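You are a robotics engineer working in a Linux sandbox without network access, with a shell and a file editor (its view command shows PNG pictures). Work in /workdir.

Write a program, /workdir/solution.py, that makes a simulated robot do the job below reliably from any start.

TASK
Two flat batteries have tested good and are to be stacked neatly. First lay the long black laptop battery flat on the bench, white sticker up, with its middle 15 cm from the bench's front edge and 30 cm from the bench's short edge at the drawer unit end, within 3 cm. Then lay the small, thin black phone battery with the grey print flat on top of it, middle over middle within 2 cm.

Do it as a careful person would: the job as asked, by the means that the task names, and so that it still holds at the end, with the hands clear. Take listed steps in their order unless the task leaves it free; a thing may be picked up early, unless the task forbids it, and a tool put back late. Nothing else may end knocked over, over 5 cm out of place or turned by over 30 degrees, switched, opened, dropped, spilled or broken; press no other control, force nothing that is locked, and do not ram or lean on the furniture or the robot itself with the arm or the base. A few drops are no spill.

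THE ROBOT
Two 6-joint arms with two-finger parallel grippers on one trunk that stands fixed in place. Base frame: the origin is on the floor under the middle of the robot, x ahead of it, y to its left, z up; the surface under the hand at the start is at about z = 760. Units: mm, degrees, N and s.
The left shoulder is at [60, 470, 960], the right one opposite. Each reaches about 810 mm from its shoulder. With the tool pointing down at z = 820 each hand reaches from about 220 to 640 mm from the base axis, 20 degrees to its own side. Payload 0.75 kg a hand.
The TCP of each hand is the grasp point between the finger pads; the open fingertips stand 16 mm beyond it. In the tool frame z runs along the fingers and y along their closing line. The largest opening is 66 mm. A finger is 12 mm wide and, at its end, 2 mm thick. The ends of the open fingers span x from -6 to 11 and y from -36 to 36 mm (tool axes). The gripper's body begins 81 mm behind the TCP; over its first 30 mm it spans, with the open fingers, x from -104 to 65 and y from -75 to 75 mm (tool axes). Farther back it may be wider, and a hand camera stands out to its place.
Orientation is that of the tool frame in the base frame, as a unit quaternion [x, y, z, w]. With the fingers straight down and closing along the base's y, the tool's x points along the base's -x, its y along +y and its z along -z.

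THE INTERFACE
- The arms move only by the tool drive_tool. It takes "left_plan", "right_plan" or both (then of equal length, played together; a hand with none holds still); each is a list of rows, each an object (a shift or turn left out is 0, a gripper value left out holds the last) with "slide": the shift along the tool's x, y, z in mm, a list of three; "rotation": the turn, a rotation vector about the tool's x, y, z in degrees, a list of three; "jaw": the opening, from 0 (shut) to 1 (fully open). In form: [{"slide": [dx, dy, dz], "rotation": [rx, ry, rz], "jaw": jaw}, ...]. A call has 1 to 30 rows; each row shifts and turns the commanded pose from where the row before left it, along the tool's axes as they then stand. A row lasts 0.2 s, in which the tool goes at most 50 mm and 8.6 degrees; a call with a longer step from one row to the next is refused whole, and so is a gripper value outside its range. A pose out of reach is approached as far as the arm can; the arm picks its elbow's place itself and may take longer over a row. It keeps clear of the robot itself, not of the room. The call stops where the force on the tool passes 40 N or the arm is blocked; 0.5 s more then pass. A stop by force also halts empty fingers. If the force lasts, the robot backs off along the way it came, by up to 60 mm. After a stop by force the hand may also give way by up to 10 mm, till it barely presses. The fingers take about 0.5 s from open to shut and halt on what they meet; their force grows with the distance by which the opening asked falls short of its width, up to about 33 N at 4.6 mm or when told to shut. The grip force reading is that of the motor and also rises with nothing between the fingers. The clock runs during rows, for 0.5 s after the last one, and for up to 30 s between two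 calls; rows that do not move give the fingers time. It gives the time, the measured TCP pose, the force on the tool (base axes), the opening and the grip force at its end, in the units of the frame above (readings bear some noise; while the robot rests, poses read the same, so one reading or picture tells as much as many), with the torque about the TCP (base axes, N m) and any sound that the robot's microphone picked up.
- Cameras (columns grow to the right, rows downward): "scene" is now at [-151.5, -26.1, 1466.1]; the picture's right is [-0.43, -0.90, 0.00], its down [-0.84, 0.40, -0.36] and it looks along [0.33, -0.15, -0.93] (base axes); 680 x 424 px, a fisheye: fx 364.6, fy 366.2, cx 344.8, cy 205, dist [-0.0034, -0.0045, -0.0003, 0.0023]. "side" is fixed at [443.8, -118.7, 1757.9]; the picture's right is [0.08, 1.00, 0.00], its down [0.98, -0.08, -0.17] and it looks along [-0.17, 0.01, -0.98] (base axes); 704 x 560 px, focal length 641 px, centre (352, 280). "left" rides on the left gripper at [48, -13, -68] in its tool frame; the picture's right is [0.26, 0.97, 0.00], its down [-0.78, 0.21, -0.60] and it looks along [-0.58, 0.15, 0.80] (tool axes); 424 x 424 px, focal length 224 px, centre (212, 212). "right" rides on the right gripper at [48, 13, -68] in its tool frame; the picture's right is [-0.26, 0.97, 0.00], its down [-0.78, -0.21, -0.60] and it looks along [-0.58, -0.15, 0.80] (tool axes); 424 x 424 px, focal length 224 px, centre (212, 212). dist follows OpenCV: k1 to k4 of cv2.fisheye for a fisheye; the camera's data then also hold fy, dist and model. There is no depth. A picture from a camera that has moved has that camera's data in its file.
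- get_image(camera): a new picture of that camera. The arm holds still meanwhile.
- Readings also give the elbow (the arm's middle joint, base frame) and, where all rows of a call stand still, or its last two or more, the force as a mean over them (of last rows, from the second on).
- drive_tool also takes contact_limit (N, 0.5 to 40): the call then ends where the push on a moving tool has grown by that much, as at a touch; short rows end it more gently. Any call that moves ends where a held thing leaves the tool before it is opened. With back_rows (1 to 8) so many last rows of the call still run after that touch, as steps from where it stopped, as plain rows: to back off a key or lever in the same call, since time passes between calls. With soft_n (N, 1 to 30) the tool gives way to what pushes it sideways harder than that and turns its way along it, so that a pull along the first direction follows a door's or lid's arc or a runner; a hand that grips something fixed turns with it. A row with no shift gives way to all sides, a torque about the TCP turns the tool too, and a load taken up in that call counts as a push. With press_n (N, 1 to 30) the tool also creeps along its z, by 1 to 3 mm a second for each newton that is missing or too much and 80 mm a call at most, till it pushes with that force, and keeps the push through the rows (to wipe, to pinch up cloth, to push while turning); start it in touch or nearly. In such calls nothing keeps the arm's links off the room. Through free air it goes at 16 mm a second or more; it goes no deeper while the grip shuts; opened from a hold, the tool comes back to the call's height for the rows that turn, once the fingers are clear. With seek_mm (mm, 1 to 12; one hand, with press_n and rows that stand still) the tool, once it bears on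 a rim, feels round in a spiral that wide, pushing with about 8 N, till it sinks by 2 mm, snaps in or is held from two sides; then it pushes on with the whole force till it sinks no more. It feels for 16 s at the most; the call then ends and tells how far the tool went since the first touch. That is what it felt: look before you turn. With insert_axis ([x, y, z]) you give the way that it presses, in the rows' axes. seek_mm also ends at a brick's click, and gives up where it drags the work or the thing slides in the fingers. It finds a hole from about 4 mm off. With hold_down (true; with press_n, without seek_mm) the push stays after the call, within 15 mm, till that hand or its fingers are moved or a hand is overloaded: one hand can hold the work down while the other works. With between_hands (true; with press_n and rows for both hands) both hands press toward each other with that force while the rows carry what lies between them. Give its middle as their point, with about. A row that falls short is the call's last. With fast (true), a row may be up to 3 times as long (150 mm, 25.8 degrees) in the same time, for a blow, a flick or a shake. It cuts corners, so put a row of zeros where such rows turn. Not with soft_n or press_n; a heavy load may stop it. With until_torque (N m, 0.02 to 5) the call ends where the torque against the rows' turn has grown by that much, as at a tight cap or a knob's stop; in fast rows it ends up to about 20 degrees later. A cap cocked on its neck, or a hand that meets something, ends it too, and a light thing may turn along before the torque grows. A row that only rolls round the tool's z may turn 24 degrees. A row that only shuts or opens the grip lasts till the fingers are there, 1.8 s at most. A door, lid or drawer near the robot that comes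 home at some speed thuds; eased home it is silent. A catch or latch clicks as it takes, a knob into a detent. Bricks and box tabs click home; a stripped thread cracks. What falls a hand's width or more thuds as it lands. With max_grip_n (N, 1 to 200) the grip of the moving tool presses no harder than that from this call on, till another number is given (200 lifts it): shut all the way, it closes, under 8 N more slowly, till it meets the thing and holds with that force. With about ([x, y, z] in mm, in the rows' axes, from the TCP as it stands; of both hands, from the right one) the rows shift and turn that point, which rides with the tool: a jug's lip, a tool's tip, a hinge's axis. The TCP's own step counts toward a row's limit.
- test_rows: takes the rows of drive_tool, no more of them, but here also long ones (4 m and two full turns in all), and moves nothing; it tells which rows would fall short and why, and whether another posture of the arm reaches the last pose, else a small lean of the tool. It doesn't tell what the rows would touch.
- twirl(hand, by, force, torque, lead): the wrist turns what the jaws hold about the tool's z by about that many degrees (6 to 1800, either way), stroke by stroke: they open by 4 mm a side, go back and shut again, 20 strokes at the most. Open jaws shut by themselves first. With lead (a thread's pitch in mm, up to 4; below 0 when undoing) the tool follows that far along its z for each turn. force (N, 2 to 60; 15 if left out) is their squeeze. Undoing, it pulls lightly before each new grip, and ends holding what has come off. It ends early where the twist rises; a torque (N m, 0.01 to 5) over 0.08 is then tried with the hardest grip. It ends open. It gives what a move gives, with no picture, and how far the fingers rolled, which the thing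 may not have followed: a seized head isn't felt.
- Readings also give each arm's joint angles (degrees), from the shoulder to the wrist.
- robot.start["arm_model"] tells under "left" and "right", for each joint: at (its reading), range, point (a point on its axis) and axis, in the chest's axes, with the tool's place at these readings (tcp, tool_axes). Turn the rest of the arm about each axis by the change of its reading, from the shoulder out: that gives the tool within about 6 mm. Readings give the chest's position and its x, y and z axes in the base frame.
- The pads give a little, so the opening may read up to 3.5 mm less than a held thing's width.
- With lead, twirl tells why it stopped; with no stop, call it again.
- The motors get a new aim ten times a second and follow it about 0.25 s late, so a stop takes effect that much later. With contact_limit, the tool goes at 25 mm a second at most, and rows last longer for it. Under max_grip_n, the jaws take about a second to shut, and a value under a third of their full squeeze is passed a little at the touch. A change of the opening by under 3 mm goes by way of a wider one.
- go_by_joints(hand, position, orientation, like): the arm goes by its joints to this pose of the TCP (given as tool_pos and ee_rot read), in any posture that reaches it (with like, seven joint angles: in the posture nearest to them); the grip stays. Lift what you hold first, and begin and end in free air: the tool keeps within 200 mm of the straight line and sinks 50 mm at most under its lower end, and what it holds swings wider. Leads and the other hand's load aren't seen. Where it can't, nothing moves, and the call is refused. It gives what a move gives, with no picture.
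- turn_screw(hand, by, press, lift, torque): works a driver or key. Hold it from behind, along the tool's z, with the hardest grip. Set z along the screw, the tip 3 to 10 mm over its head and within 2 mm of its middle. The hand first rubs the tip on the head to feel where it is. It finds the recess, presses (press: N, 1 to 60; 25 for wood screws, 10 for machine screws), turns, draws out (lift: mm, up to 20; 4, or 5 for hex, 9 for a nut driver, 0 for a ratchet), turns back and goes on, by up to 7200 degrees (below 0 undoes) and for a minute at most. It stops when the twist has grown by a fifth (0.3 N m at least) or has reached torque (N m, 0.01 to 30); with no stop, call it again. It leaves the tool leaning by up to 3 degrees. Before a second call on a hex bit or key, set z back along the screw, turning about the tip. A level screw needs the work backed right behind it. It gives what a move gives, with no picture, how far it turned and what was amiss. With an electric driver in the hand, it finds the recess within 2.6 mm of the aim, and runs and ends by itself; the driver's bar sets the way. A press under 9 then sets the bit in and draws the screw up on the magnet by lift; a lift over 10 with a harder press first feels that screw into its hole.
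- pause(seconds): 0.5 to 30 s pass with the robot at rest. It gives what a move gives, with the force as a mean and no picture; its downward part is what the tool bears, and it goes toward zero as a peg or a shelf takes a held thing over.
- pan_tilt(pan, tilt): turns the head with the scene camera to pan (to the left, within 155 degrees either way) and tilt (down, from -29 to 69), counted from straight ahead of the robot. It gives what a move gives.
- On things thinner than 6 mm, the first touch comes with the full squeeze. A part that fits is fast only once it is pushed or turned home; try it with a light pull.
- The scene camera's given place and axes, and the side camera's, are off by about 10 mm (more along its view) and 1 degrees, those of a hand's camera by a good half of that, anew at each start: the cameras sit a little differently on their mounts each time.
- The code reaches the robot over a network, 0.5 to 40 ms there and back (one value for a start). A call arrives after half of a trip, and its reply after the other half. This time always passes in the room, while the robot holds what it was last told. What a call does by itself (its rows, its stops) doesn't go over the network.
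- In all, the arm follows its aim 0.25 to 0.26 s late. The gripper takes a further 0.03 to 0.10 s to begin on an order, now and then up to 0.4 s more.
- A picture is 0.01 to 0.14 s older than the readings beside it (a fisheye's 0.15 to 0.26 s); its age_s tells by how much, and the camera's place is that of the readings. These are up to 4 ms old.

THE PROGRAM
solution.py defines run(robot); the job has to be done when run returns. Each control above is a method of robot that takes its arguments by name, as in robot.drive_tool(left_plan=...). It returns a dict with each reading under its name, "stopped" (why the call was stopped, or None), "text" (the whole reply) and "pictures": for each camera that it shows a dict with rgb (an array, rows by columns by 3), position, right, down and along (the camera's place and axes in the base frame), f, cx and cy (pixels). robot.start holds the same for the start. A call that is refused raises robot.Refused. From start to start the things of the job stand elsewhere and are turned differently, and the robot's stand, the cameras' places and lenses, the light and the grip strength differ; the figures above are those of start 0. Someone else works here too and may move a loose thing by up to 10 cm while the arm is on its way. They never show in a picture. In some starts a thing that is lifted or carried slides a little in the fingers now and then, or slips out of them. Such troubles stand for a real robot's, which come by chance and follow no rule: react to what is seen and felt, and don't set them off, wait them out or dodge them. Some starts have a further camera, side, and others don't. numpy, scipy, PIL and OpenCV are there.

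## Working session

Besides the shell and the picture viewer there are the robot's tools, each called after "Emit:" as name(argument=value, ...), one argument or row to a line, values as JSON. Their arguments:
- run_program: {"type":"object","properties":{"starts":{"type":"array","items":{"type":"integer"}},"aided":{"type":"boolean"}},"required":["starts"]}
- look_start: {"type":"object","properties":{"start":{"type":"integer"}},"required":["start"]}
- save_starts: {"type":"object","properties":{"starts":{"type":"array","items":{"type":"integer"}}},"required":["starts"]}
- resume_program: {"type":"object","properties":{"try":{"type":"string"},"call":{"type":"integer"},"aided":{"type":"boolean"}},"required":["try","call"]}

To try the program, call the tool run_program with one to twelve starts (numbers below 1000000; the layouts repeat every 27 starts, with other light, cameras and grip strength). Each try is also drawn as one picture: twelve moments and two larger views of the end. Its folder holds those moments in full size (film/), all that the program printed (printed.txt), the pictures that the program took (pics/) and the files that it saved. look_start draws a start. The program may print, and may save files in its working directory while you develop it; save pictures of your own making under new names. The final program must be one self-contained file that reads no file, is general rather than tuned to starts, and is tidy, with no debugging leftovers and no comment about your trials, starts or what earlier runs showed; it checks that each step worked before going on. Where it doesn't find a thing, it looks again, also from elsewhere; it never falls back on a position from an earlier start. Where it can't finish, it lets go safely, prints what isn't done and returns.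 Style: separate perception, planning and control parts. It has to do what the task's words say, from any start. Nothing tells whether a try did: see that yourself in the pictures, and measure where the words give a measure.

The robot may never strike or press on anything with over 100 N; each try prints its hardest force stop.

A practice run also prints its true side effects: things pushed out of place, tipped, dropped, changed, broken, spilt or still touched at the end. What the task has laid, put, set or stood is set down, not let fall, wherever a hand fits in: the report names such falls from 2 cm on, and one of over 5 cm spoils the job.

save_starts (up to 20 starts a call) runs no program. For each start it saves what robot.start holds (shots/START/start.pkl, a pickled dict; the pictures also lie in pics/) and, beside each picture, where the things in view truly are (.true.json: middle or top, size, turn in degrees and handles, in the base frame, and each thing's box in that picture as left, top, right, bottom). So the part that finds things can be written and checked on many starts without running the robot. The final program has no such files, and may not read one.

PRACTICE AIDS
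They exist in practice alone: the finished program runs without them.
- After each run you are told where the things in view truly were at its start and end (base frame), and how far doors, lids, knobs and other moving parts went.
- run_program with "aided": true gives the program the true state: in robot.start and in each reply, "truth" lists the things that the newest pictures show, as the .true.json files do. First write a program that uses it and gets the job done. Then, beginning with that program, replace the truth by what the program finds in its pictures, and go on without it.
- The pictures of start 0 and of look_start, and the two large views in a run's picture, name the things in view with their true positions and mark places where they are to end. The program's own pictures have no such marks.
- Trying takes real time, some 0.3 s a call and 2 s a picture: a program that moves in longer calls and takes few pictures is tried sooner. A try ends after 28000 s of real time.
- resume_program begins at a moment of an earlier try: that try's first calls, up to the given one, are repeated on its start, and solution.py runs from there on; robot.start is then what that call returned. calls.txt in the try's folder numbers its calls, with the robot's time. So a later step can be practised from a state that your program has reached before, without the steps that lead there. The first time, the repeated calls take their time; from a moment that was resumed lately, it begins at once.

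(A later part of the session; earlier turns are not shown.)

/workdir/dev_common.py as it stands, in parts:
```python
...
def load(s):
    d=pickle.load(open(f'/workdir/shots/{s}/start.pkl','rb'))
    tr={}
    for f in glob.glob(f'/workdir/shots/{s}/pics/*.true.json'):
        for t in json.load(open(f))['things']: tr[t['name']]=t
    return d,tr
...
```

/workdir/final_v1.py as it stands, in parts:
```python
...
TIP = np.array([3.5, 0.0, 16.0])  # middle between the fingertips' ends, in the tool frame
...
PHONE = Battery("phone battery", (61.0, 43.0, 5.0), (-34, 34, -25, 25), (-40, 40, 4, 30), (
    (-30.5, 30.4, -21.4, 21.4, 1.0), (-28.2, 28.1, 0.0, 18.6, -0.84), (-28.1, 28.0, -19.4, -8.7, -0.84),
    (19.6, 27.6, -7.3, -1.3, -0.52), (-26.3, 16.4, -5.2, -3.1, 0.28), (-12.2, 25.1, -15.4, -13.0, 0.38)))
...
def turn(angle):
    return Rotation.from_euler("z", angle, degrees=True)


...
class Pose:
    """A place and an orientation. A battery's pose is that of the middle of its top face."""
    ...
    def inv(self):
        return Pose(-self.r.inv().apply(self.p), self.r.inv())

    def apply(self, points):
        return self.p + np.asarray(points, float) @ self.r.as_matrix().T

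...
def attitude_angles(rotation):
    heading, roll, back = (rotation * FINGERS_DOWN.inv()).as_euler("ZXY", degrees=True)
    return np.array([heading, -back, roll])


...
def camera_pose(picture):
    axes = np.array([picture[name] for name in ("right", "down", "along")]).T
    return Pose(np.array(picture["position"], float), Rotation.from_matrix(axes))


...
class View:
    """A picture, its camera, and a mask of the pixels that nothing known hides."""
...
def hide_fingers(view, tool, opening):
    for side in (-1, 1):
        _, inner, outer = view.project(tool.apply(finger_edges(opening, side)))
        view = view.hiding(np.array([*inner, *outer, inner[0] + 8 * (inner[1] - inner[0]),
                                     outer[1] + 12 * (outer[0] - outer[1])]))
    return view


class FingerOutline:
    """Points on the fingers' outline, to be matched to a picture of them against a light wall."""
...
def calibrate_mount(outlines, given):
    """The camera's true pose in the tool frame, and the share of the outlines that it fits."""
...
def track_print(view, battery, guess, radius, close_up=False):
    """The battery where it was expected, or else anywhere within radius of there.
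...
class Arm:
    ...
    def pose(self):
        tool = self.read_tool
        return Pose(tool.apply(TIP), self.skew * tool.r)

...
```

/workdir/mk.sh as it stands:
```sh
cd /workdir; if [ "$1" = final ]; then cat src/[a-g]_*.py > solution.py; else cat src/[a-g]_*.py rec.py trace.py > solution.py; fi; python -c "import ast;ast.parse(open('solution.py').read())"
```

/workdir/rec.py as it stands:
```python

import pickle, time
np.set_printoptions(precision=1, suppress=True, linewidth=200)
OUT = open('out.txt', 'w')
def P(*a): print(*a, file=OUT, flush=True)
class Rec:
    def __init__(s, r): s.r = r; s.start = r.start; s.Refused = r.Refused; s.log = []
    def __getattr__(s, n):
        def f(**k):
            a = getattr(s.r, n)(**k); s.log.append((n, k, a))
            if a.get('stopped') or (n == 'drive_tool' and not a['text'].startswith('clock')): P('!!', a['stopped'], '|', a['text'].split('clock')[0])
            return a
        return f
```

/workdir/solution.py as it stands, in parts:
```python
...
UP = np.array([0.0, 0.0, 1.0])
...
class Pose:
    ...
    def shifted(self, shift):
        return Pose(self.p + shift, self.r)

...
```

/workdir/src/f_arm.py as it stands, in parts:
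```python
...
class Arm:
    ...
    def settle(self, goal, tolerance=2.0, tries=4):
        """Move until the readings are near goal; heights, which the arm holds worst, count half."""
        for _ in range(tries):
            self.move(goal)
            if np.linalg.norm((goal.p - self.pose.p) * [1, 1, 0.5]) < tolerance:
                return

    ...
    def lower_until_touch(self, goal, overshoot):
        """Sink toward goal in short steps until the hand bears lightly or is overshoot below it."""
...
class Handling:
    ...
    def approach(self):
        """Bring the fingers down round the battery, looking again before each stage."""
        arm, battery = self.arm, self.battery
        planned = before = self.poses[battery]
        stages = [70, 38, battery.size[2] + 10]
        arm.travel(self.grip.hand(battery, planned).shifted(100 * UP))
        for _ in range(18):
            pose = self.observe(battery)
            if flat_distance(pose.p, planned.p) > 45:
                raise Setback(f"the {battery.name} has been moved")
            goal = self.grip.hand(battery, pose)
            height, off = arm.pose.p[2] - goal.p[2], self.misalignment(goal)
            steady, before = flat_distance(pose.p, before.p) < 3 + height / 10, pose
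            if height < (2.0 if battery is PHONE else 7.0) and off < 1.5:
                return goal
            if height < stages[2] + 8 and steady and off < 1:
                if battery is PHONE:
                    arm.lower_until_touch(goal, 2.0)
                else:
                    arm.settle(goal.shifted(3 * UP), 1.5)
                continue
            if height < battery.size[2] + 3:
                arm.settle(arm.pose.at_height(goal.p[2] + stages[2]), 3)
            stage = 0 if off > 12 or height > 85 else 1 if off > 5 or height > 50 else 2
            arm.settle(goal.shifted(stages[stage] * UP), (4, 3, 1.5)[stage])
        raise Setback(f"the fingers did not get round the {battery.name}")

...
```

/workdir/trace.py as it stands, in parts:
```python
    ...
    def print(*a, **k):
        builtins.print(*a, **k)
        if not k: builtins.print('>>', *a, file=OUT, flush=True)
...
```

View /workdir/m1013.png

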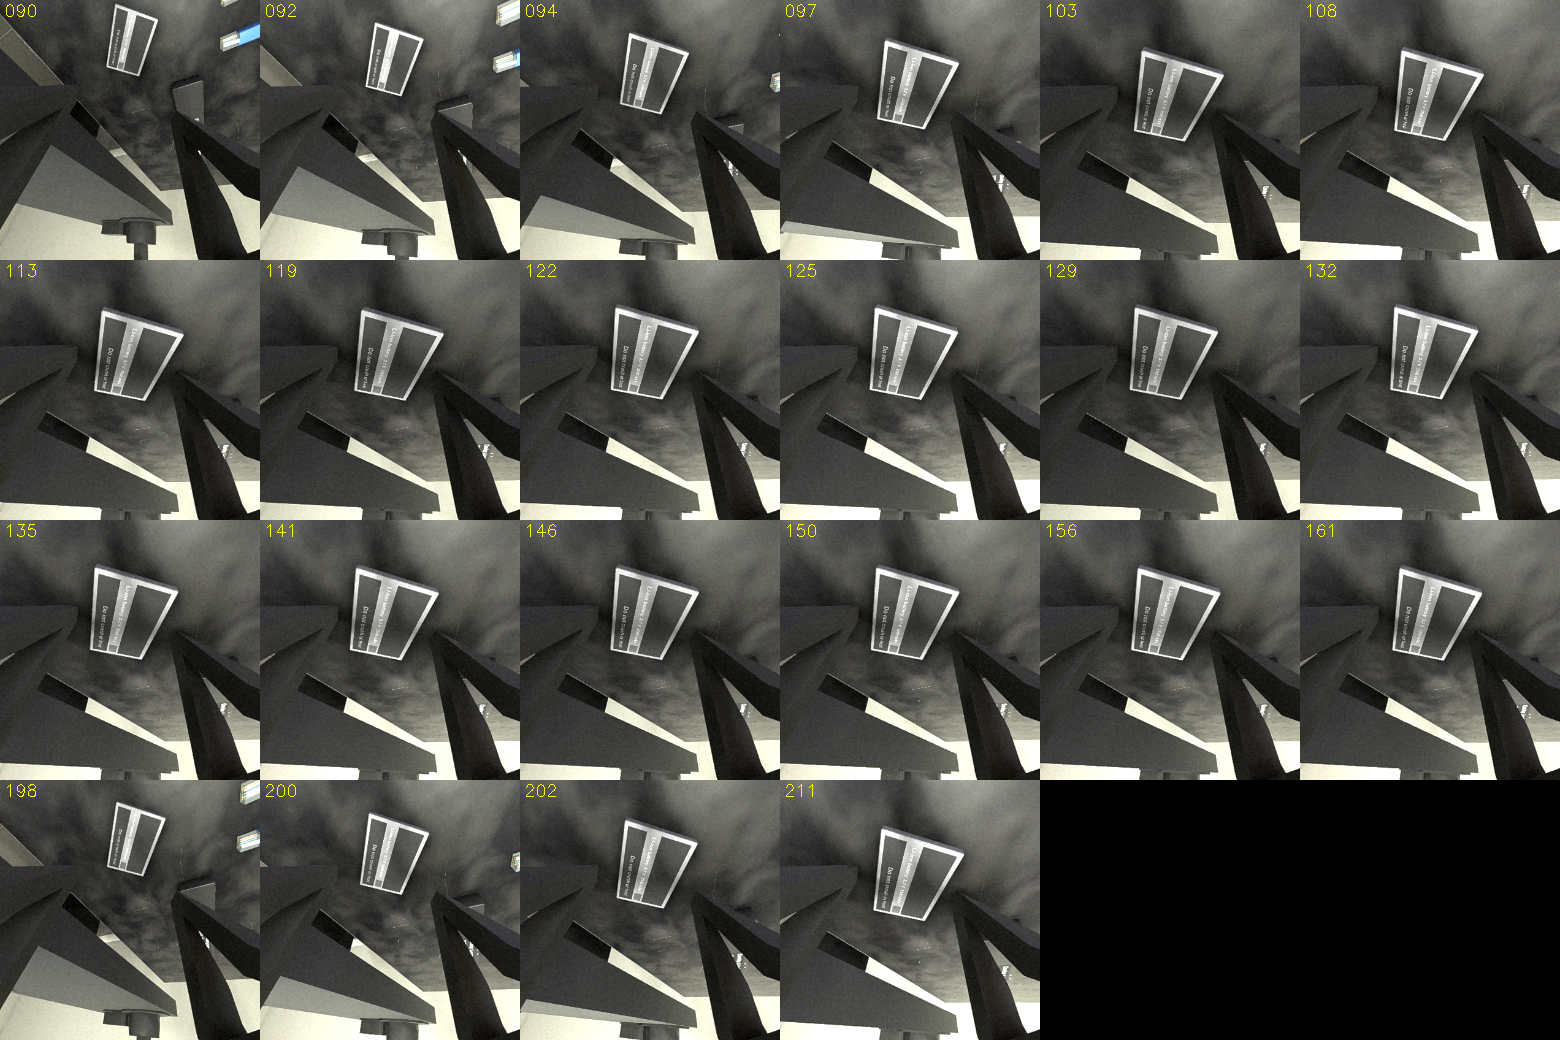

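```bash
cd /workdir && cat > t40.py <<'EOF'
import json, cv2, numpy as np
from final_v1 import *
np.set_printoptions(precision=1, suppress=True)
d='runs/019_start1013/pics/'
def pic(n):
    j=json.load(open(d+n+'_left.json')); j['rgb']=cv2.imread(d+n+'_left.png')[...,::-1]; return j
ax=np.array([[0.26,0.97,0],[-0.78,0.21,-0.60],[-0.58,0.15,0.80]]).T
given=Pose(np.array([48.,-13,-68]),Rotation.from_matrix(ax))
import pickle,gzip
start,_=pickle.load(gzip.open('runs/018_start1004/rec.pkl.gz'))
tool=Pose(np.array(start['left_tool_pos']),Rotation.from_quat(start['left_ee_rot']))
given=tool.inv()*camera_pose(start['pictures']['left']); print(given.p)
outs=[FingerOutline(View(pic(n)),o) for n,o in (('003',43.),('006',65.9))]
mount,share=calibrate_mount(outs,given); print(mount.p,share)
guess=Pose(np.array([309,180,765.]),turn(-131))
for n in '094 097 103 108 113 119 122 135 150 161 202 211'.split():
    p=pic(n); tool=camera_pose(p)*given.inv()
    v=hide_fingers(View(p,tool*mount),tool,65)
    s=track_print(v,PHONE,guess,50,True)
    tip=s.pose.inv().apply(tool.apply(TIP))
    print(n, round(s.score,2),'tip in battery frame',tip,'above underside',round(tip[2]+5,1), attitude_angles(s.pose.r.inv()*tool.r))
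EOF
python t40.py
```

```text
[ 46.6 -12.9 -68. ]
[ 44.1  -9.4 -67. ] 1.0
094 0.98 tip in battery frame [-2.4  1.4 34.5] above underside 39.5 [ 0.6 11.4 -0.6]
097 0.94 tip in battery frame [ 0.1 -0.6 10.7] above underside 15.7 [-0.3 12.6 -0.5]
103 0.91 tip in battery frame [-0.6 -1.3 -1.8] above underside 3.2 [ 0.3 11.8 -0.7]
108 0.91 tip in battery frame [-0.4 -1.3 -1.7] above underside 3.3 [-0.  12.3 -0.5]
113 0.91 tip in battery frame [-0.6 -1.3 -1.6] above underside 3.4 [ 0.3 11.8 -0.1]
119 0.91 tip in battery frame [-0.3 -1.3 -1.5] above underside 3.5 [-0.1 12.   0.1]
122 0.92 tip in battery frame [-0.1  1.6 -1.3] above underside 3.7 [-0.4 12.   0.4]
135 0.92 tip in battery frame [-0.2  2.  -1.5] above underside 3.5 [-0.2 12.   0.3]
150 0.92 tip in battery frame [-0.1  1.4 -1.5] above underside 3.5 [-0.  11.8  0.3]
161 0.92 tip in battery frame [-0.  -0.1 -1.7] above underside 3.3 [ 0.4 11.7 -0.2]
202 0.95 tip in battery frame [-0.6 -0.1 12.4] above underside 17.4 [ 0.4 12.4 -0.3]
211 0.91 tip in battery frame [ 0.  -0.9 -1.9] above underside 3.1 [ 0.5 11.9 -0.7]
```

```bash
cd /workdir && python - <<'EOF'
def sub(path, old, new):
    s=open(path).read()
    assert s.count(old)==1,(path,old,s.count(old))
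    open(path,'w').write(s.replace(old,new))
sub('src/f_arm.py','''        stages = [70, 38, battery.size[2] + 10]
''','''        stages = [70, 38, battery.size[2] + 10]
        stalls = 0  # descents in a row that brought the hand no lower, as when it rests on the bench
''')
sub('src/f_arm.py','''            if height < (2.0 if battery is PHONE else 7.0) and off < 1.5:
                return goal
            if height < stages[2] + 8 and steady and off < 1:
                if battery is PHONE:
                    arm.lower_until_touch(goal, 2.0)
                else:
                    arm.settle(goal.shifted(3 * UP), 1.5)
                continue
''','''            if height < (min(2.0 + stalls, 5.0) if battery is PHONE else 7.0) and off < 1.5:
                return goal
            if height < stages[2] + 8 and steady and off < 1:
                level = arm.pose.p[2]
                if battery is PHONE:
                    arm.lower_until_touch(goal, 2.0)
                else:
                    arm.settle(goal.shifted(3 * UP), 1.5)
                stalls = stalls + 1 if arm.pose.p[2] > level - 1 else 0
                continue
''')
EOF
sh mk.sh final; awk 'length>110{print FILENAME": "FNR}' solution.py; cp solution.py final_v2.py; md5sum solution.py
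```

```text
5b72b2b451fc4cb020ade0c44d9f7683  solution.py
```

Emit:
run_program(
  starts=[1013,1024,1025,1026,2000,2001,2002,2003,2004,2007,2009,2010],
  aided=false,
)

```text
start 1013: the program ran to its end; ended at 193 s after 117 calls; force stops 0; side effects: none; picture: runs/020_start1013/film.png
truly, at the start (base frame, mm): laptop battery middle [467.0, -88.0, 768.0], turned -90.0 degrees; bench end top [400.0, -40.0, 760.0], turned -90.0 degrees; phone battery middle [309.0, 180.0, 762.0], turned -131.0 degrees; first network plug middle [417.0, 180.0, 765.0], turned -90.0 degrees; second network plug middle [417.0, 140.0, 765.0], turned -90.0 degrees; blue memory bundle middle [506.0, 261.0, 785.0], turned -114.0 degrees; blue patch lead middle [477.0, 123.0, 763.0]; green memory bundle middle [520.0, 285.0, 770.0], turned -126.0 degrees; cable test key middle [562.0, 256.0, 785.0], slid to -0.0 (shut 0.0, open 2.0); clear memory tray middle [523.0, 283.0, 768.0], turned -126.0 degrees; red test lead middle [588.0, 204.0, 788.0]; meter dial middle [604.0, 138.0, 800.0], turned to -60.0 degrees (shut -60.0, open 60.0); black banana plug middle [596.0, 93.0, 795.0], turned -166.0 degrees; multimeter middle [602.0, 144.0, 778.0], turned -166.0 degrees; cable tester middle [586.0, 263.0, 772.0], turned -136.0 degrees; computer mouse middle [499.0, 372.0, 774.0], turned -102.0 degrees
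truly, at the end (base frame, mm): laptop battery middle [355.0, -16.0, 768.0], turned -93.0 degrees; bench end top [400.0, -40.0, 760.0], turned -90.0 degrees; phone battery middle [355.0, -19.0, 778.0], turned -93.0 degrees; monitor panel middle [747.0, 507.0, 950.0], turned to -0.0 degrees (shut 0.0, open 15.0)
truly, parts that move: cable test key slides from 0 (shut) to 2 (open) mm: -0 at the start, -0 to -0 on the way, -0 at the end; meter dial turns from -60 (shut) to 60 (open) degrees: -60 at the start, -60 to -60 on the way, -60 at the end; monitor panel turns from 0 (shut) to 15 (open) degrees: -0 at the start, -0 to -0 on the way, -0 at the end; print key slides from 0 (shut) to 2 (open) mm: -0 at the start, -0 to -0 on the way, -0 at the end; computer power button slides from 0 (shut) to 2 (open) mm: -0 at the start, -0 to -0 on the way, -0 at the end; mouse main button slides from 0 (shut) to 1 (open) mm: -0 at the start, -0 to -0 on the way, -0 at the end; second network plug latch slides from 0 (shut) to 1 (open) mm: -0 at the start, -0 to -0 on the way, -0 at the end; first network plug latch slides from 0 (shut) to 1 (open) mm: -0 at the start, -0 to -0 on the way, -0 at the end
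Done: the laptop battery lies 152 mm from the front edge and 302 mm from the short edge, with the phone battery 3 mm off its middle.

start 1024: the program ran to its end; ended at 348 s after 192 calls; force stops 0; side effects: none; picture: runs/020_start1024/film.png
truly, at the start (base frame, mm): laptop battery middle [547.0, -186.0, 768.0], turned -135.0 degrees; bench end top [537.0, -99.0, 760.0], turned -135.0 degrees; phone battery middle [630.0, 101.0, 762.0], turned -157.0 degrees; print key middle [514.0, -429.0, 831.0], slid to -0.0 (shut 0.0, open 2.0); label printer middle [561.0, -436.0, 802.0], turned -135.0 degrees
truly, at the end (base frame, mm): laptop battery middle [518.0, -51.0, 768.0], turned -137.0 degrees; bench end top [537.0, -99.0, 760.0], turned -135.0 degrees; phone battery middle [518.0, -55.0, 778.0], turned -135.0 degrees; print key middle [514.0, -429.0, 831.0], slid to -0.0 (shut 0.0, open 2.0)
truly, parts that move: print key slides from 0 (shut) to 2 (open) mm: -0 at the start, -0 to -0 on the way, -0 at the end; computer power button slides from 0 (shut) to 2 (open) mm: -0 at the start, -0 to -0 on the way, -0 at the end; meter dial turns from -60 (shut) to 60 (open) degrees: -60 at the start, -60 to -60 on the way, -60 at the end; top drawer slides from 0 (shut) to 400 (open) mm: 0 at the start, 0 to 0 on the way, 0 at the end; cable test key slides from 0 (shut) to 2 (open) mm: -0 at the start, -0 to -0 on the way, -0 at the end; second network plug latch slides from 0 (shut) to 1 (open) mm: -0 at the start, -0 to -0 on the way, -0 at the end; first network plug latch slides from 0 (shut) to 1 (open) mm: -0 at the start, -0 to -0 on the way, -0 at the end; mouse main button slides from 0 (shut) to 1 (open) mm: -0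 at the start, -0 to -0 on the way, -0 at the end
Setback: the laptop battery was not where it had been seen.
Setback: the laptop battery was not where it had been seen.
Setback: the phone battery was not where it had been seen.
Setback: the laptop battery was not where it had been seen.
Done: the laptop battery lies 152 mm from the front edge and 297 mm from the short edge, with the phone battery 4 mm off its middle.

start 1025: the program ran to its end; ended at 191 s after 122 calls; force stops 0; side effects: none; picture: runs/020_start1025/film.png
truly, at the start (base frame, mm): laptop battery middle [569.0, -206.0, 768.0], turned -135.0 degrees; bench end top [537.0, -99.0, 760.0], turned -135.0 degrees; phone battery middle [608.0, 116.0, 762.0], turned -80.0 degrees; print key middle [514.0, -429.0, 831.0], slid to -0.0 (shut 0.0, open 2.0); label printer middle [561.0, -436.0, 802.0], turned -135.0 degrees; red test probe middle [675.0, -201.0, 765.0], turned -138.0 degrees; black test probe middle [690.0, -223.0, 765.0], turned -138.0 degrees; second network plug middle [677.0, 16.0, 765.0], turned -135.0 degrees; first network plug middle [705.0, 45.0, 765.0], turned -135.0 degrees; blue patch lead middle [707.0, -38.0, 763.0]; black test lead middle [752.0, -203.0, 774.0]; black banana plug middle [771.0, -144.0, 795.0], turned 149.0 degrees; red banana plug middle [801.0, -162.0, 795.0], turned 149.0 degrees
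truly, at the end (base frame, mm): laptop battery middle [519.0, -48.0, 768.0], turned -137.0 degrees; bench end top [537.0, -99.0, 760.0], turned -135.0 degrees; phone battery middle [520.0, -52.0, 778.0], turned -135.0 degrees; print key middle [514.0, -429.0, 831.0], slid to -0.0 (shut 0.0, open 2.0)
truly, parts that move: print key slides from 0 (shut) to 2 (open) mm: -0 at the start, -0 to -0 on the way, -0 at the end; computer power button slides from 0 (shut) to 2 (open) mm: -0 at the start, -0 to -0 on the way, -0 at the end; meter dial turns from -60 (shut) to 60 (open) degrees: -60 at the start, -60 to -60 on the way, -60 at the end; top drawer slides from 0 (shut) to 400 (open) mm: 0 at the start, 0 to 0 on the way, 0 at the end; cable test key slides from 0 (shut) to 2 (open) mm: -0 at the start, -0 to -0 on the way, -0 at the end; second network plug latch slides from 0 (shut) to 1 (open) mm: -0 at the start, -0 to -0 on the way, -0 at the end; mouse main button slides from 0 (shut) to 1 (open) mm: -0 at the start, -0 to -0 on the way, -0 at the end; first network plug latch slides from 0 (shut) to 1 (open) mm: -0 at the start, -0 to -0 on the way, -0 at the end
Done: the laptop battery lies 150 mm from the front edge and 302 mm from the short edge, with the phone battery 4 mm off its middle.

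start 1026: the program ran to its end; ended at 236 s after 148 calls; force stops 0; side effects: none; picture: runs/020_start1026/film.png
truly, at the start (base frame, mm): laptop battery middle [469.0, -196.0, 768.0], turned -90.0 degrees; bench end top [400.0, -140.0, 760.0], turned -90.0 degrees; phone battery middle [284.0, 92.0, 762.0], turned 122.0 degrees; second network plug latch middle [409.0, 40.0, 770.0], slid to -0.0 (shut 0.0, open 1.0); first network plug middle [417.0, 80.0, 765.0], turned -90.0 degrees; second network plug middle [417.0, 40.0, 765.0], turned -90.0 degrees; blue memory bundle middle [506.0, 161.0, 785.0], turned -114.0 degrees; blue patch lead middle [477.0, 23.0, 763.0]; print key middle [617.0, -390.0, 831.0], slid to -0.0 (shut 0.0, open 2.0); green memory bundle middle [520.0, 185.0, 770.0], turned -126.0 degrees; cable test key middle [562.0, 156.0, 785.0], slid to -0.0 (shut 0.0, open 2.0); clear memory tray middle [522.0, 183.0, 768.0], turned -126.0 degrees; red test lead middle [588.0, 104.0, 788.0]; meter dial middle [604.0, 38.0, 800.0], turned to -60.0 degrees (shut -60.0, open 60.0); multimeter middle [602.0, 44.0, 778.0], turned -166.0 degrees; cable tester middle [586.0, 163.0, 772.0], turned -136.0 degrees
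truly, at the end (base frame, mm): laptop battery middle [351.0, -116.0, 768.0], turned -91.0 degrees; bench end top [400.0, -140.0, 760.0], turned -90.0 degrees; phone battery middle [353.0, -117.0, 778.0], turned 89.0 degrees; monitor panel middle [747.0, 407.0, 950.0], turned to -0.0 degrees (shut 0.0, open 15.0); ashtray collar middle [670.0, 439.0, 847.0], turned -102.0 degrees
truly, parts that move: second network plug latch slides from 0 (shut) to 1 (open) mm: -0 at the start, -0 to -0 on the way, -0 at the end; print key slides from 0 (shut) to 2 (open) mm: -0 at the start, -0 to -0 on the way, -0 at the end; cable test key slides from 0 (shut) to 2 (open) mm: -0 at the start, -0 to -0 on the way, -0 at the end; meter dial turns from -60 (shut) to 60 (open) degrees: -60 at the start, -60 to -60 on the way, -60 at the end; computer power button slides from 0 (shut) to 2 (open) mm: -0 at the start, -0 to -0 on the way, -0 at the end; monitor panel turns from 0 (shut) to 15 (open) degrees: -0 at the start, -0 to -0 on the way, -0 at the end; mouse main button slides from 0 (shut) to 1 (open) mm: -0 at the start, -0 to -0 on the way, -0 at the end; mouse menu button slides from 0 (shut) to 1 (open) mm: -0 at the start, -0 to -0 on the way, -0 at the end
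Setback: the laptop battery slipped out of the fingers.
Done: the laptop battery lies 150 mm from the front edge and 300 mm from the short edge, with the phone battery 2 mm off its middle.

start 2000: the program ran to its end; ended at 236 s after 161 calls; force stops 0; side effects: none; picture: runs/020_start2000/film.png
truly, at the start (base frame, mm): laptop battery middle [520.0, -159.0, 768.0], turned -90.0 degrees; bench end top [450.0, -90.0, 760.0], turned -90.0 degrees; phone battery middle [355.0, 133.0, 762.0], turned -107.0 degrees; first network plug middle [467.0, 130.0, 765.0], turned -90.0 degrees; second network plug middle [467.0, 90.0, 765.0], turned -90.0 degrees; blue patch lead middle [527.0, 73.0, 763.0]; blue memory bundle middle [556.0, 211.0, 785.0], turned -114.0 degrees; red test probe middle [619.0, -65.0, 765.0], turned -93.0 degrees; print key middle [667.0, -340.0, 831.0], slid to -0.0 (shut 0.0, open 2.0); black test probe middle [645.0, -70.0, 765.0], turned -93.0 degrees; green memory bundle middle [570.0, 235.0, 770.0], turned -126.0 degrees; clear memory tray middle [573.0, 233.0, 768.0], turned -126.0 degrees; cable test key middle [612.0, 206.0, 785.0], slid to -0.0 (shut 0.0, open 2.0); computer mouse middle [549.0, 322.0, 774.0], turned -102.0 degrees; red test lead middle [638.0, 154.0, 788.0]; mouse main button middle [542.0, 351.0, 779.0], slid to -0.0 (shut 0.0, open 1.0)
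truly, at the end (base frame, mm): laptop battery middle [404.0, -67.0, 768.0], turned -87.0 degrees; bench end top [450.0, -90.0, 760.0], turned -90.0 degrees; phone battery middle [402.0, -67.0, 778.0], turned -87.0 degrees; monitor panel middle [797.0, 457.0, 950.0], turned to -0.0 degrees (shut 0.0, open 15.0)
truly, parts that move: print key slides from 0 (shut) to 2 (open) mm: -0 at the start, -0 to -0 on the way, -0 at the end; cable test key slides from 0 (shut) to 2 (open) mm: -0 at the start, -0 to -0 on the way, -0 at the end; mouse main button slides from 0 (shut) to 1 (open) mm: -0 at the start, -0 to -0 on the way, -0 at the end; monitor panel turns from 0 (shut) to 15 (open) degrees: -0 at the start, -0 to -0 on the way, -0 at the end; meter dial turns from -60 (shut) to 60 (open) degrees: -60 at the start, -60 to -60 on the way, -60 at the end; computer power button slides from 0 (shut) to 2 (open) mm: -0 at the start, -0 to -0 on the way, -0 at the end; top drawer slides from 0 (shut) to 400 (open) mm: 0 at the start, 0 to 0 on the way, 0 at the end; first network plug latch slides from 0 (shut) to 1 (open) mm: -0 at the start, -0 to -0 on the way, -0 at the end
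Setback: the laptop battery slipped out of the fingers.
Done: the laptop battery lies 153 mm from the front edge and 300 mm from the short edge, with the phone battery 2 mm off its middle.

start 2001: the program ran to its end; ended at 198 s after 122 calls; force stops 1, the hardest at 40 N; side effects: none; picture: runs/020_start2001/film.png
truly, at the start (base frame, mm): laptop battery middle [461.0, -79.0, 768.0], turned -90.0 degrees; bench end top [400.0, -40.0, 760.0], turned -90.0 degrees; phone battery middle [312.0, 189.0, 762.0], turned -46.0 degrees; print key middle [617.0, -290.0, 831.0], slid to -0.0 (shut 0.0, open 2.0); second network plug middle [417.0, 140.0, 765.0], turned -90.0 degrees; first network plug middle [417.0, 180.0, 765.0], turned -90.0 degrees; red test probe middle [569.0, -15.0, 765.0], turned -93.0 degrees; black test probe middle [595.0, -20.0, 765.0], turned -93.0 degrees; blue patch lead middle [477.0, 123.0, 763.0]; label printer middle [655.0, -262.0, 802.0], turned -90.0 degrees; blue memory bundle middle [506.0, 261.0, 785.0], turned -114.0 degrees; black test lead middle [625.0, 38.0, 774.0]; green memory bundle middle [520.0, 285.0, 770.0], turned -126.0 degrees; clear memory tray middle [523.0, 283.0, 768.0], turned -126.0 degrees; cable test key middle [562.0, 256.0, 785.0], slid to -0.0 (shut 0.0, open 2.0); red test lead middle [588.0, 204.0, 788.0]
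truly, at the end (base frame, mm): laptop battery middle [350.0, -19.0, 768.0], turned -94.0 degrees; bench end top [400.0, -40.0, 760.0], turned -90.0 degrees; phone battery middle [350.0, -23.0, 778.0], turned -94.0 degrees; monitor panel middle [747.0, 507.0, 950.0], turned to -0.0 degrees (shut 0.0, open 15.0)
truly, parts that move: print key slides from 0 (shut) to 2 (open) mm: -0 at the start, -0 to -0 on the way, -0 at the end; cable test key slides from 0 (shut) to 2 (open) mm: -0 at the start, -0 to -0 on the way, -0 at the end; computer power button slides from 0 (shut) to 2 (open) mm: -0 at the start, -0 to -0 on the way, -0 at the end; monitor panel turns from 0 (shut) to 15 (open) degrees: -0 at the start, -0 to -0 on the way, -0 at the end; meter dial turns from -60 (shut) to 60 (open) degrees: -60 at the start, -60 to -60 on the way, -60 at the end; mouse main button slides from 0 (shut) to 1 (open) mm: -0 at the start, -0 to -0 on the way, -0 at the end; mouse menu button slides from 0 (shut) to 1 (open) mm: -0 at the start, -0 to -0 on the way, -0 at the end; first network plug latch slides from 0 (shut) to 1 (open) mm: -0 at the start, -0 to -0 on the way, -0 at the end
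Done: the laptop battery lies 148 mm from the front edge and 298 mm from the short edge, with the phone battery 2 mm off its middle.

start 2002: the program ran to its end; ended at 190 s after 124 calls; force stops 0; side effects: none; picture: runs/020_start2002/film.png
truly, at the start (base frame, mm): laptop battery middle [557.0, -171.0, 768.0], turned -135.0 degrees; bench end top [537.0, -99.0, 760.0], turned -135.0 degrees; phone battery middle [629.0, 99.0, 762.0], turned 76.0 degrees; print key middle [514.0, -429.0, 831.0], slid to -0.0 (shut 0.0, open 2.0); label printer middle [561.0, -436.0, 802.0], turned -135.0 degrees; red test probe middle [675.0, -201.0, 765.0], turned -138.0 degrees; black test probe middle [690.0, -223.0, 765.0], turned -138.0 degrees; computer power button middle [667.0, -434.0, 796.0], slid to -0.0 (shut 0.0, open 2.0); second network plug middle [677.0, 16.0, 765.0], turned -135.0 degrees; first network plug middle [705.0, 45.0, 765.0], turned -135.0 degrees
truly, at the end (base frame, mm): laptop battery middle [513.0, -55.0, 768.0], turned -135.0 degrees; bench end top [537.0, -99.0, 760.0], turned -135.0 degrees; phone battery middle [516.0, -60.0, 778.0], turned 47.0 degrees; print key middle [514.0, -429.0, 831.0], slid to -0.0 (shut 0.0, open 2.0)
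truly, parts that move: print key slides from 0 (shut) to 2 (open) mm: -0 at the start, -0 to -0 on the way, -0 at the end; computer power button slides from 0 (shut) to 2 (open) mm: -0 at the start, -0 to -0 on the way, -0 at the end; top drawer slides from 0 (shut) to 400 (open) mm: 0 at the start, 0 to 0 on the way, 0 at the end; meter dial turns from -60 (shut) to 60 (open) degrees: -60 at the start, -60 to -60 on the way, -60 at the end; cable test key slides from 0 (shut) to 2 (open) mm: -0 at the start, -0 to -0 on the way, -0 at the end; second network plug latch slides from 0 (shut) to 1 (open) mm: -0 at the start, -0 to -0 on the way, -0 at the end; first network plug latch slides from 0 (shut) to 1 (open) mm: -0 at the start, -0 to -0 on the way, -0 at the end; mouse main button slides from 0 (shut) to 1 (open) mm: -0 at the start, -0 to -0 on the way, -0 at the end
Done: the laptop battery lies 147 mm from the front edge and 290 mm from the short edge, with the phone battery 6 mm off its middle.

start 2003: the program ran to its end; ended at 629 s after 408 calls; force stops 1, the hardest at 40 N; side effects: none; picture: runs/020_start2003/film.png
truly, at the start (base frame, mm): laptop battery middle [500.0, -203.0, 768.0], turned -90.0 degrees; bench end top [400.0, -140.0, 760.0], turned -90.0 degrees; phone battery middle [316.0, 91.0, 762.0], turned -119.0 degrees; first network plug latch middle [409.0, 80.0, 770.0], slid to -0.0 (shut 0.0, open 1.0); first network plug middle [417.0, 80.0, 765.0], turned -90.0 degrees; second network plug latch middle [409.0, 40.0, 770.0], slid to -0.0 (shut 0.0, open 1.0); second network plug middle [417.0, 40.0, 765.0], turned -90.0 degrees; blue memory bundle middle [506.0, 162.0, 785.0], turned -114.0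 degrees; blue patch lead middle [477.0, 23.0, 763.0]; green memory bundle middle [520.0, 185.0, 770.0], turned -126.0 degrees; cable test key middle [562.0, 156.0, 785.0], slid to -0.0 (shut 0.0, open 2.0); clear memory tray middle [522.0, 183.0, 768.0], turned -126.0 degrees; red test lead middle [587.0, 104.0, 788.0]; meter dial middle [604.0, 38.0, 800.0], turned to -60.0 degrees (shut -60.0, open 60.0); black banana plug middle [596.0, -7.0, 795.0], turned -166.0 degrees; cable tester middle [586.0, 163.0, 772.0], turned -136.0 degrees
truly, at the end (base frame, mm): laptop battery middle [353.0, -116.0, 768.0], turned -91.0 degrees; bench end top [400.0, -140.0, 760.0], turned -90.0 degrees; phone battery middle [353.0, -115.0, 778.0], turned -91.0 degrees; monitor panel middle [746.0, 407.0, 950.0], turned to -0.0 degrees (shut 0.0, open 15.0)
truly, parts that move: first network plug latch slides from 0 (shut) to 1 (open) mm: -0 at the start, -0 to -0 on the way, -0 at the end; second network plug latch slides from 0 (shut) to 1 (open) mm: -0 at the start, -0 to -0 on the way, -0 at the end; cable test key slides from 0 (shut) to 2 (open) mm: -0 at the start, -0 to -0 on the way, -0 at the end; meter dial turns from -60 (shut) to 60 (open) degrees: -60 at the start, -60 to -60 on the way, -60 at the end; print key slides from 0 (shut) to 2 (open) mm: -0 at the start, -0 to -0 on the way, -0 at the end; computer power button slides from 0 (shut) to 2 (open) mm: -0 at the start, -0 to -0 on the way, -0 at the end; monitor panel turns from 0 (shut) to 15 (open) degrees: -0 at the start, -0 to -0 on the way, -0 at the end; mouse main button slides from 0 (shut) to 1 (open) mm: -0 at the start, -0 to -0 on the way, -0 at the end
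Setback: the phone battery slipped out of the fingers.
Setback: the phone battery slipped out of the fingers.
Setback: the phone battery slipped out of the fingers.
Setback: the phone battery slipped out of the fingers.
Setback: the phone battery slipped out of the fingers.
Done: the laptop battery lies 150 mm from the front edge and 300 mm from the short edge, with the phone battery 1 mm off its middle.

start 2004: the program ran to its end; ended at 176 s after 118 calls; force stops 0; side effects: none; picture: runs/020_start2004/film.png
truly, at the start (base frame, mm): laptop battery middle [478.0, -204.0, 768.0], turned -90.0 degrees; bench end top [400.0, -140.0, 760.0], turned -90.0 degrees; phone battery middle [294.0, 72.0, 762.0], turned 113.0 degrees; first network plug latch middle [409.0, 80.0, 770.0], slid to -0.0 (shut 0.0, open 1.0); second network plug latch middle [409.0, 40.0, 770.0], slid to -0.0 (shut 0.0, open 1.0); first network plug middle [417.0, 80.0, 765.0], turned -90.0 degrees; second network plug middle [417.0, 40.0, 765.0], turned -90.0 degrees; blue patch lead middle [477.0, 23.0, 763.0]; blue memory bundle middle [506.0, 161.0, 785.0], turned -114.0 degrees; cable test key middle [562.0, 156.0, 785.0], slid to -0.0 (shut 0.0, open 2.0); red test lead middle [588.0, 104.0, 788.0]; green memory bundle middle [520.0, 185.0, 770.0], turned -126.0 degrees; meter dial middle [604.0, 38.0, 800.0], turned to -60.0 degrees (shut -60.0, open 60.0); black banana plug middle [596.0, -7.0, 795.0], turned -166.0 degrees; clear memory tray middle [522.0, 183.0, 768.0], turned -126.0 degrees; multimeter middle [602.0, 44.0, 778.0], turned -166.0 degrees
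truly, at the end (base frame, mm): laptop battery middle [354.0, -117.0, 768.0], turned -88.0 degrees; bench end top [400.0, -140.0, 760.0], turned -90.0 degrees; phone battery middle [356.0, -117.0, 778.0], turned 92.0 degrees; monitor panel middle [747.0, 407.0, 950.0], turned to -0.0 degrees (shut 0.0, open 15.0); ashtray collar middle [670.0, 439.0, 847.0], turned -102.0 degrees; print key middle [617.0, -390.0, 831.0], slid to -0.0 (shut 0.0, open 2.0)
truly, parts that move: first network plug latch slides from 0 (shut) to 1 (open) mm: -0 at the start, -0 to -0 on the way, -0 at the end; second network plug latch slides from 0 (shut) to 1 (open) mm: -0 at the start, -0 to -0 on the way, -0 at the end; cable test key slides from 0 (shut) to 2 (open) mm: -0 at the start, -0 to -0 on the way, -0 at the end; meter dial turns from -60 (shut) to 60 (open) degrees: -60 at the start, -60 to -60 on the way, -60 at the end; print key slides from 0 (shut) to 2 (open) mm: -0 at the start, -0 to -0 on the way, -0 at the end; monitor panel turns from 0 (shut) to 15 (open) degrees: -0 at the start, -0 to -0 on the way, -0 at the end; computer power button slides from 0 (shut) to 2 (open) mm: -0 at the start, -0 to -0 on the way, -0 at the end; mouse main button slides from 0 (shut) to 1 (open) mm: -0 at the start, -0 to -0 on the way, -0 at the end
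Done: the laptop battery lies 153 mm from the front edge and 300 mm from the short edge, with the phone battery 3 mm off its middle.

start 2007: the program ran to its end; ended at 1206 s after 772 calls; force stops 1, the hardest at 40 N; side effects: none; picture: runs/020_start2007/film.png
truly, at the start (base frame, mm): laptop battery middle [573.0, -201.0, 768.0], turned -135.0 degrees; bench end top [537.0, -99.0, 760.0], turned -135.0 degrees; phone battery middle [639.0, 112.0, 762.0], turned 166.0 degrees; print key middle [514.0, -429.0, 831.0], slid to -0.0 (shut 0.0, open 2.0); label printer middle [561.0, -436.0, 802.0], turned -135.0 degrees; second network plug middle [677.0, 16.0, 765.0], turned -135.0 degrees; first network plug middle [705.0, 45.0, 765.0], turned -135.0 degrees; red test probe middle [675.0, -201.0, 765.0], turned -138.0 degrees; blue patch lead middle [707.0, -38.0, 763.0]; black test probe middle [690.0, -223.0, 765.0], turned -138.0 degrees; computer power button middle [667.0, -434.0, 796.0], slid to -0.0 (shut 0.0, open 2.0); black test lead middle [752.0, -203.0, 774.0]; black banana plug middle [771.0, -144.0, 795.0], turned 149.0 degrees
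truly, at the end (base frame, mm): laptop battery middle [532.0, -44.0, 768.0], turned -140.0 degrees; bench end top [537.0, -99.0, 760.0], turned -135.0 degrees; phone battery middle [465.0, 5.0, 762.0], turned 140.0 degrees
truly, parts that move: print key slides from 0 (shut) to 2 (open) mm: -0 at the start, -0 to -0 on the way, -0 at the end; computer power button slides from 0 (shut) to 2 (open) mm: -0 at the start, -0 to -0 on the way, -0 at the end; meter dial turns from -60 (shut) to 60 (open) degrees: -60 at the start, -60 to -60 on the way, -60 at the end; top drawer slides from 0 (shut) to 400 (open) mm: 0 at the start, 0 to 0 on the way, 0 at the end; cable test key slides from 0 (shut) to 2 (open) mm: -0 at the start, -0 to -0 on the way, -0 at the end; second network plug latch slides from 0 (shut) to 1 (open) mm: -0 at the start, -0 to -0 on the way, -0 at the end; mouse main button slides from 0 (shut) to 1 (open) mm: -0 at the start, -0 to -0 on the way, -0 at the end; first network plug latch slides from 0 (shut) to 1 (open) mm: -0 at the start, -0 to -0 on the way, -0 at the end
Setback: the phone battery slipped out of the fingers.
Setback: the phone battery slipped out of the fingers.
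Setback: the phone battery slipped out of the fingers.
Setback: the laptop battery was not where it had been seen.
Setback: the laptop battery was not where it had been seen.
Setback: the laptop battery was not where it had been seen.
Setback: the phone battery slipped out of the fingers.
Setback: the laptop battery was not where it had been seen.
Setback: the phone battery slipped out of the fingers.
Setback: the laptop battery was not where it had been seen.
Setback: the laptop battery was not where it had been seen.
Setback: the laptop battery was not where it had been seen.
Setback: the laptop battery was not where it had been seen.
Not done: the laptop battery is not at its place, so the stack is not made there.

start 2009: the program ran to its end; ended at 337 s after 190 calls; force stops 0; side effects: none; picture: runs/020_start2009/film.png
truly, at the start (base frame, mm): laptop battery middle [485.0, -108.0, 768.0], turned -90.0 degrees; bench end top [400.0, -40.0, 760.0], turned -90.0 degrees; phone battery middle [289.0, 189.0, 762.0], turned 100.0 degrees; first network plug middle [417.0, 180.0, 765.0], turned -90.0 degrees; second network plug middle [417.0, 140.0, 765.0], turned -90.0 degrees; blue memory bundle middle [506.0, 262.0, 785.0], turned -114.0 degrees; blue patch lead middle [477.0, 123.0, 763.0]; green memory bundle middle [520.0, 285.0, 770.0], turned -126.0 degrees; clear memory tray middle [522.0, 283.0, 768.0], turned -126.0 degrees; cable test key middle [562.0, 256.0, 785.0], slid to -0.0 (shut 0.0, open 2.0); red test lead middle [587.0, 204.0, 788.0]; computer mouse middle [499.0, 372.0, 774.0], turned -102.0 degrees; mouse main button middle [492.0, 401.0, 779.0], slid to -0.0 (shut 0.0, open 1.0); meter dial middle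 [604.0, 138.0, 800.0], turned to -60.0 degrees (shut -60.0, open 60.0); cable tester middle [586.0, 263.0, 772.0], turned -136.0 degrees; mouse wheel middle [504.0, 397.0, 776.0], turned to 0.0 degrees (shut 0.0, open 360.0)
truly, at the end (base frame, mm): laptop battery middle [355.0, -21.0, 768.0], turned -92.0 degrees; bench end top [400.0, -40.0, 760.0], turned -90.0 degrees; phone battery middle [356.0, -24.0, 778.0], turned 88.0 degrees; monitor panel middle [746.0, 507.0, 950.0], turned to -0.0 degrees (shut 0.0, open 15.0)
truly, parts that move: cable test key slides from 0 (shut) to 2 (open) mm: -0 at the start, -0 to -0 on the way, -0 at the end; mouse main button slides from 0 (shut) to 1 (open) mm: -0 at the start, -0 to -0 on the way, -0 at the end; meter dial turns from -60 (shut) to 60 (open) degrees: -60 at the start, -60 to -60 on the way, -60 at the end; mouse wheel turns from 0 (shut) to 360 (open) degrees: 0 at the start, 0 to 0 on the way, 0 at the end; monitor panel turns from 0 (shut) to 15 (open) degrees: -0 at the start, -0 to -0 on the way, -0 at the end; print key slides from 0 (shut) to 2 (open) mm: -0 at the start, -0 to -0 on the way, -0 at the end; computer power button slides from 0 (shut) to 2 (open) mm: -0 at the start, -0 to -0 on the way, -0 at the end; first network plug latch slides from 0 (shut) to 1 (open) mm: -0 at the start, -0 to -0 on the way, -0 at the end
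Setback: the laptop battery has been moved.
Done: the laptop battery lies 153 mm from the front edge and 298 mm from the short edge, with the phone battery 3 mm off its middle.

start 2010: the program ran to its end; ended at 261 s after 150 calls; force stops 0; side effects: none; picture: runs/020_start2010/film.png
truly, at the start (base frame, mm): laptop battery middle [477.0, -106.0, 768.0], turned -90.0 degrees; bench end top [400.0, -40.0, 760.0], turned -90.0 degrees; phone battery middle [283.0, 178.0, 762.0], turned 38.0 degrees; first network plug middle [417.0, 180.0, 765.0], turned -90.0 degrees; second network plug middle [417.0, 140.0, 765.0], turned -90.0 degrees; blue memory bundle middle [506.0, 261.0, 785.0], turned -114.0 degrees; blue patch lead middle [477.0, 123.0, 763.0]; green memory bundle middle [520.0, 285.0, 770.0], turned -126.0 degrees; cable test key middle [562.0, 256.0, 785.0], slid to -0.0 (shut 0.0, open 2.0); clear memory tray middle [523.0, 283.0, 768.0], turned -126.0 degrees; red test lead middle [588.0, 204.0, 788.0]; meter dial middle [604.0, 138.0, 800.0], turned to -60.0 degrees (shut -60.0, open 60.0); black banana plug middle [596.0, 93.0, 795.0], turned -166.0 degrees; multimeter middle [602.0, 144.0, 778.0], turned -166.0 degrees; cable tester middle [586.0, 263.0, 772.0], turned -136.0 degrees; computer mouse middle [499.0, 372.0, 774.0], turned -102.0 degrees
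truly, at the end (base frame, mm): laptop battery middle [351.0, -15.0, 768.0], turned -91.0 degrees; bench end top [400.0, -40.0, 760.0], turned -90.0 degrees; phone battery middle [352.0, -19.0, 778.0], turned 89.0 degrees; monitor panel middle [747.0, 507.0, 950.0], turned to -0.0 degrees (shut 0.0, open 15.0)
truly, parts that move: cable test key slides from 0 (shut) to 2 (open) mm: -0 at the start, -0 to -0 on the way, -0 at the end; meter dial turns from -60 (shut) to 60 (open) degrees: -60 at the start, -60 to -60 on the way, -60 at the end; print key slides from 0 (shut) to 2 (open) mm: -0 at the start, -0 to -0 on the way, -0 at the end; monitor panel turns from 0 (shut) to 15 (open) degrees: -0 at the start, -0 to -0 on the way, -0 at the end; computer power button slides from 0 (shut) to 2 (open) mm: -0 at the start, -0 to -0 on the way, -0 at the end; mouse main button slides from 0 (shut) to 1 (open) mm: -0 at the start, -0 to -0 on the way, -0 at the end; mouse wheel turns from 0 (shut) to 360 (open) degrees: 0 at the start, 0 to 0 on the way, 0 at the end; mouse menu button slides from 0 (shut) to 1 (open) mm: -0 at the start, -0 to -0 on the way, -0 at the end
Setback: the phone battery was not where it had been seen.
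Done: the laptop battery lies 148 mm from the front edge and 300 mm from the short edge, with the phone battery 3 mm off its middle.
```

View /workdir/runs/020_start2007/film.png

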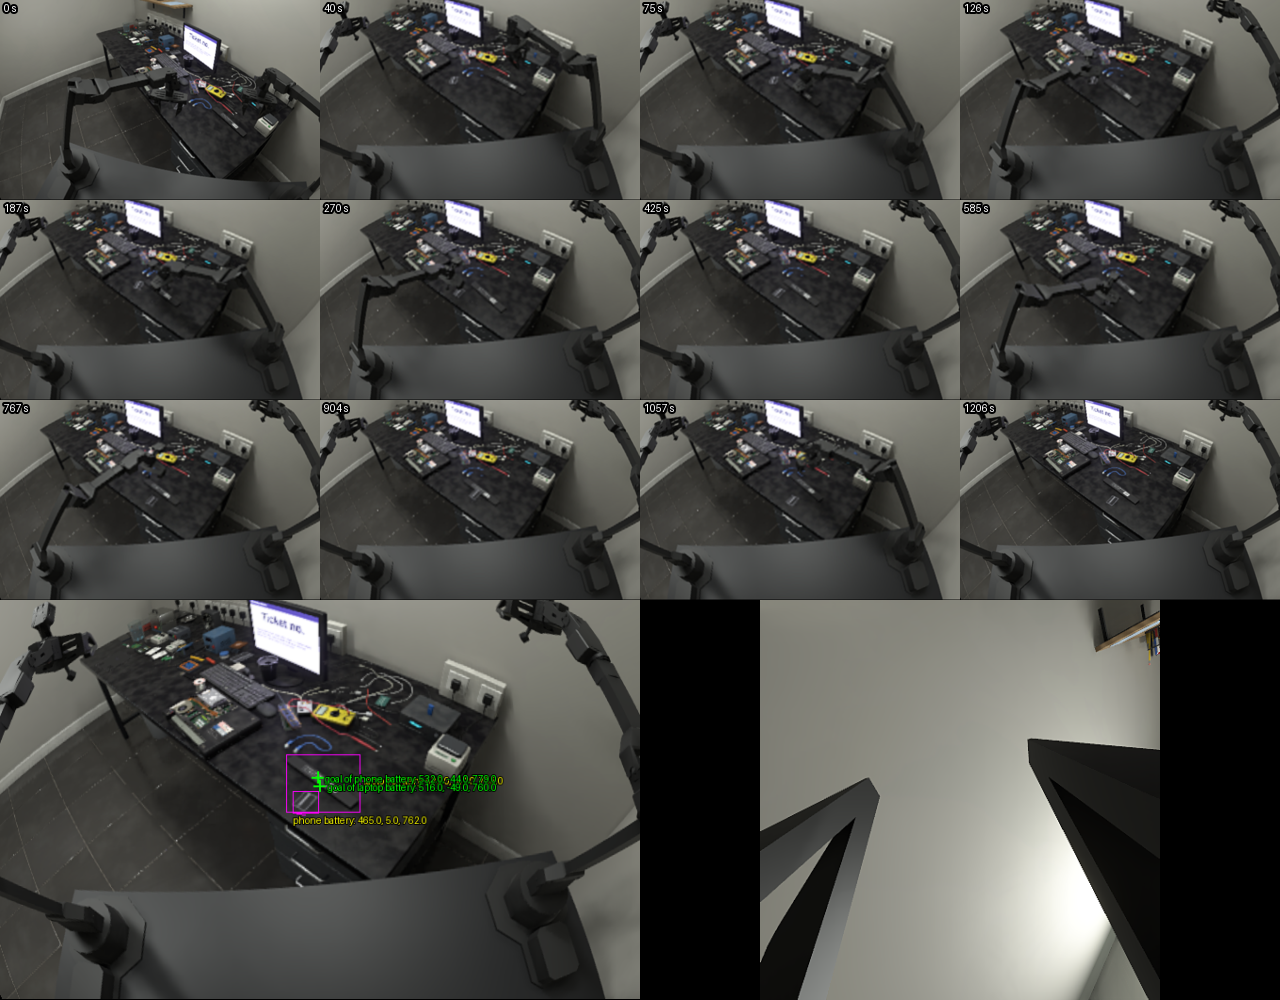

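```bash
cd /workdir && ls runs/020_start2007/pics | grep png | sed 's/.png//;s/_left/L/;s/_right/R/;s/_scene/S/' | tr '\n' ' '
```

```text
000L 000R 000S 000_side 004L 006L 010R 012R 015S 018R 020R 022R 025R 030R 033R 035R 038R 041R 057R 074R 076R 078R 080R 086L 088L 094L 096L 100L 104L 110L 126R 128R 130R 132R 137R 139R 142R 146R 148R 157R 167R 169R 171R 173R 179L 182L 185L 187L 192L 200L 216R 218R 220R 223R 228R 231R 233R 236R 238R 247R 264R 266R 268R 270R 275L 277L 283L 285L 288L 290L 296L 308R 310R 312R 314R 319L 322L 327L 329L 331L 333L 341L 360R 362R 364R 366R 371R 373R 375R 377R 381R 387R 397R 399R 401R 403R 409L 411L 413L 416L 423L 430L 447R 449R 451R 453R 458R 462R 464R 466R 468R 472R 477R 479R 481R 483R 487R 491R 493R 496R 498R 502R 506R 509R 511R 513R 519R 533R 535R 537R 539R 544L 548L 553L 555L 557L 559L 564L 577R 579R 581R 583R 586R 590R 592R 594R 596R 601L 603L 608L 610L 612L 615L 621L 636R 638R 640R 642R 646R 648R 650R 653R 658R 666R 676R 678R 680R 682R 687L 689L 691L 694L 701L 709L 725R 727R 729R 731R 735R 740R 742R 744R 746R 750R 754R 756R 758R 760R 764R 768R 771R 773R 775R 779R 781R 784R 786R 794R 807R 809R 811R 813R 817R 821R 823R 825R 827R 
```

```bash
cd /workdir && cat > mont.py <<'EOF'
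import cv2, numpy as np, sys
run,out,size,cols=sys.argv[1],sys.argv[2],int(sys.argv[3]),int(sys.argv[4])
ims=[]
for n in sys.argv[5:]:
    im=cv2.imread(f'runs/{run}/pics/{n[:3]}_'+{'L':'left','R':'right'}[n[3]]+'.png')
    im=cv2.resize(np.clip(im.astype(float)*1.4,0,255).astype(np.uint8),(size,size),interpolation=cv2.INTER_AREA); cv2.putText(im,n,(4,16),0,0.55,(0,255,255),1); ims.append(im)
while len(ims)%cols: ims.append(np.zeros_like(ims[0]))
cv2.imwrite(out,np.vstack([np.hstack(ims[i:i+cols]) for i in range(0,len(ims),cols)]))
EOF
python mont.py 020_start2007 m1.png 260 6 110L 126R 137R 200L 216R 228R 296L 308R 341L 360R 430L 447R 458R 472R 487R 502R 564L 586R 621L 709L 735R 750R 764R 817R
```

```text
(no output)
```

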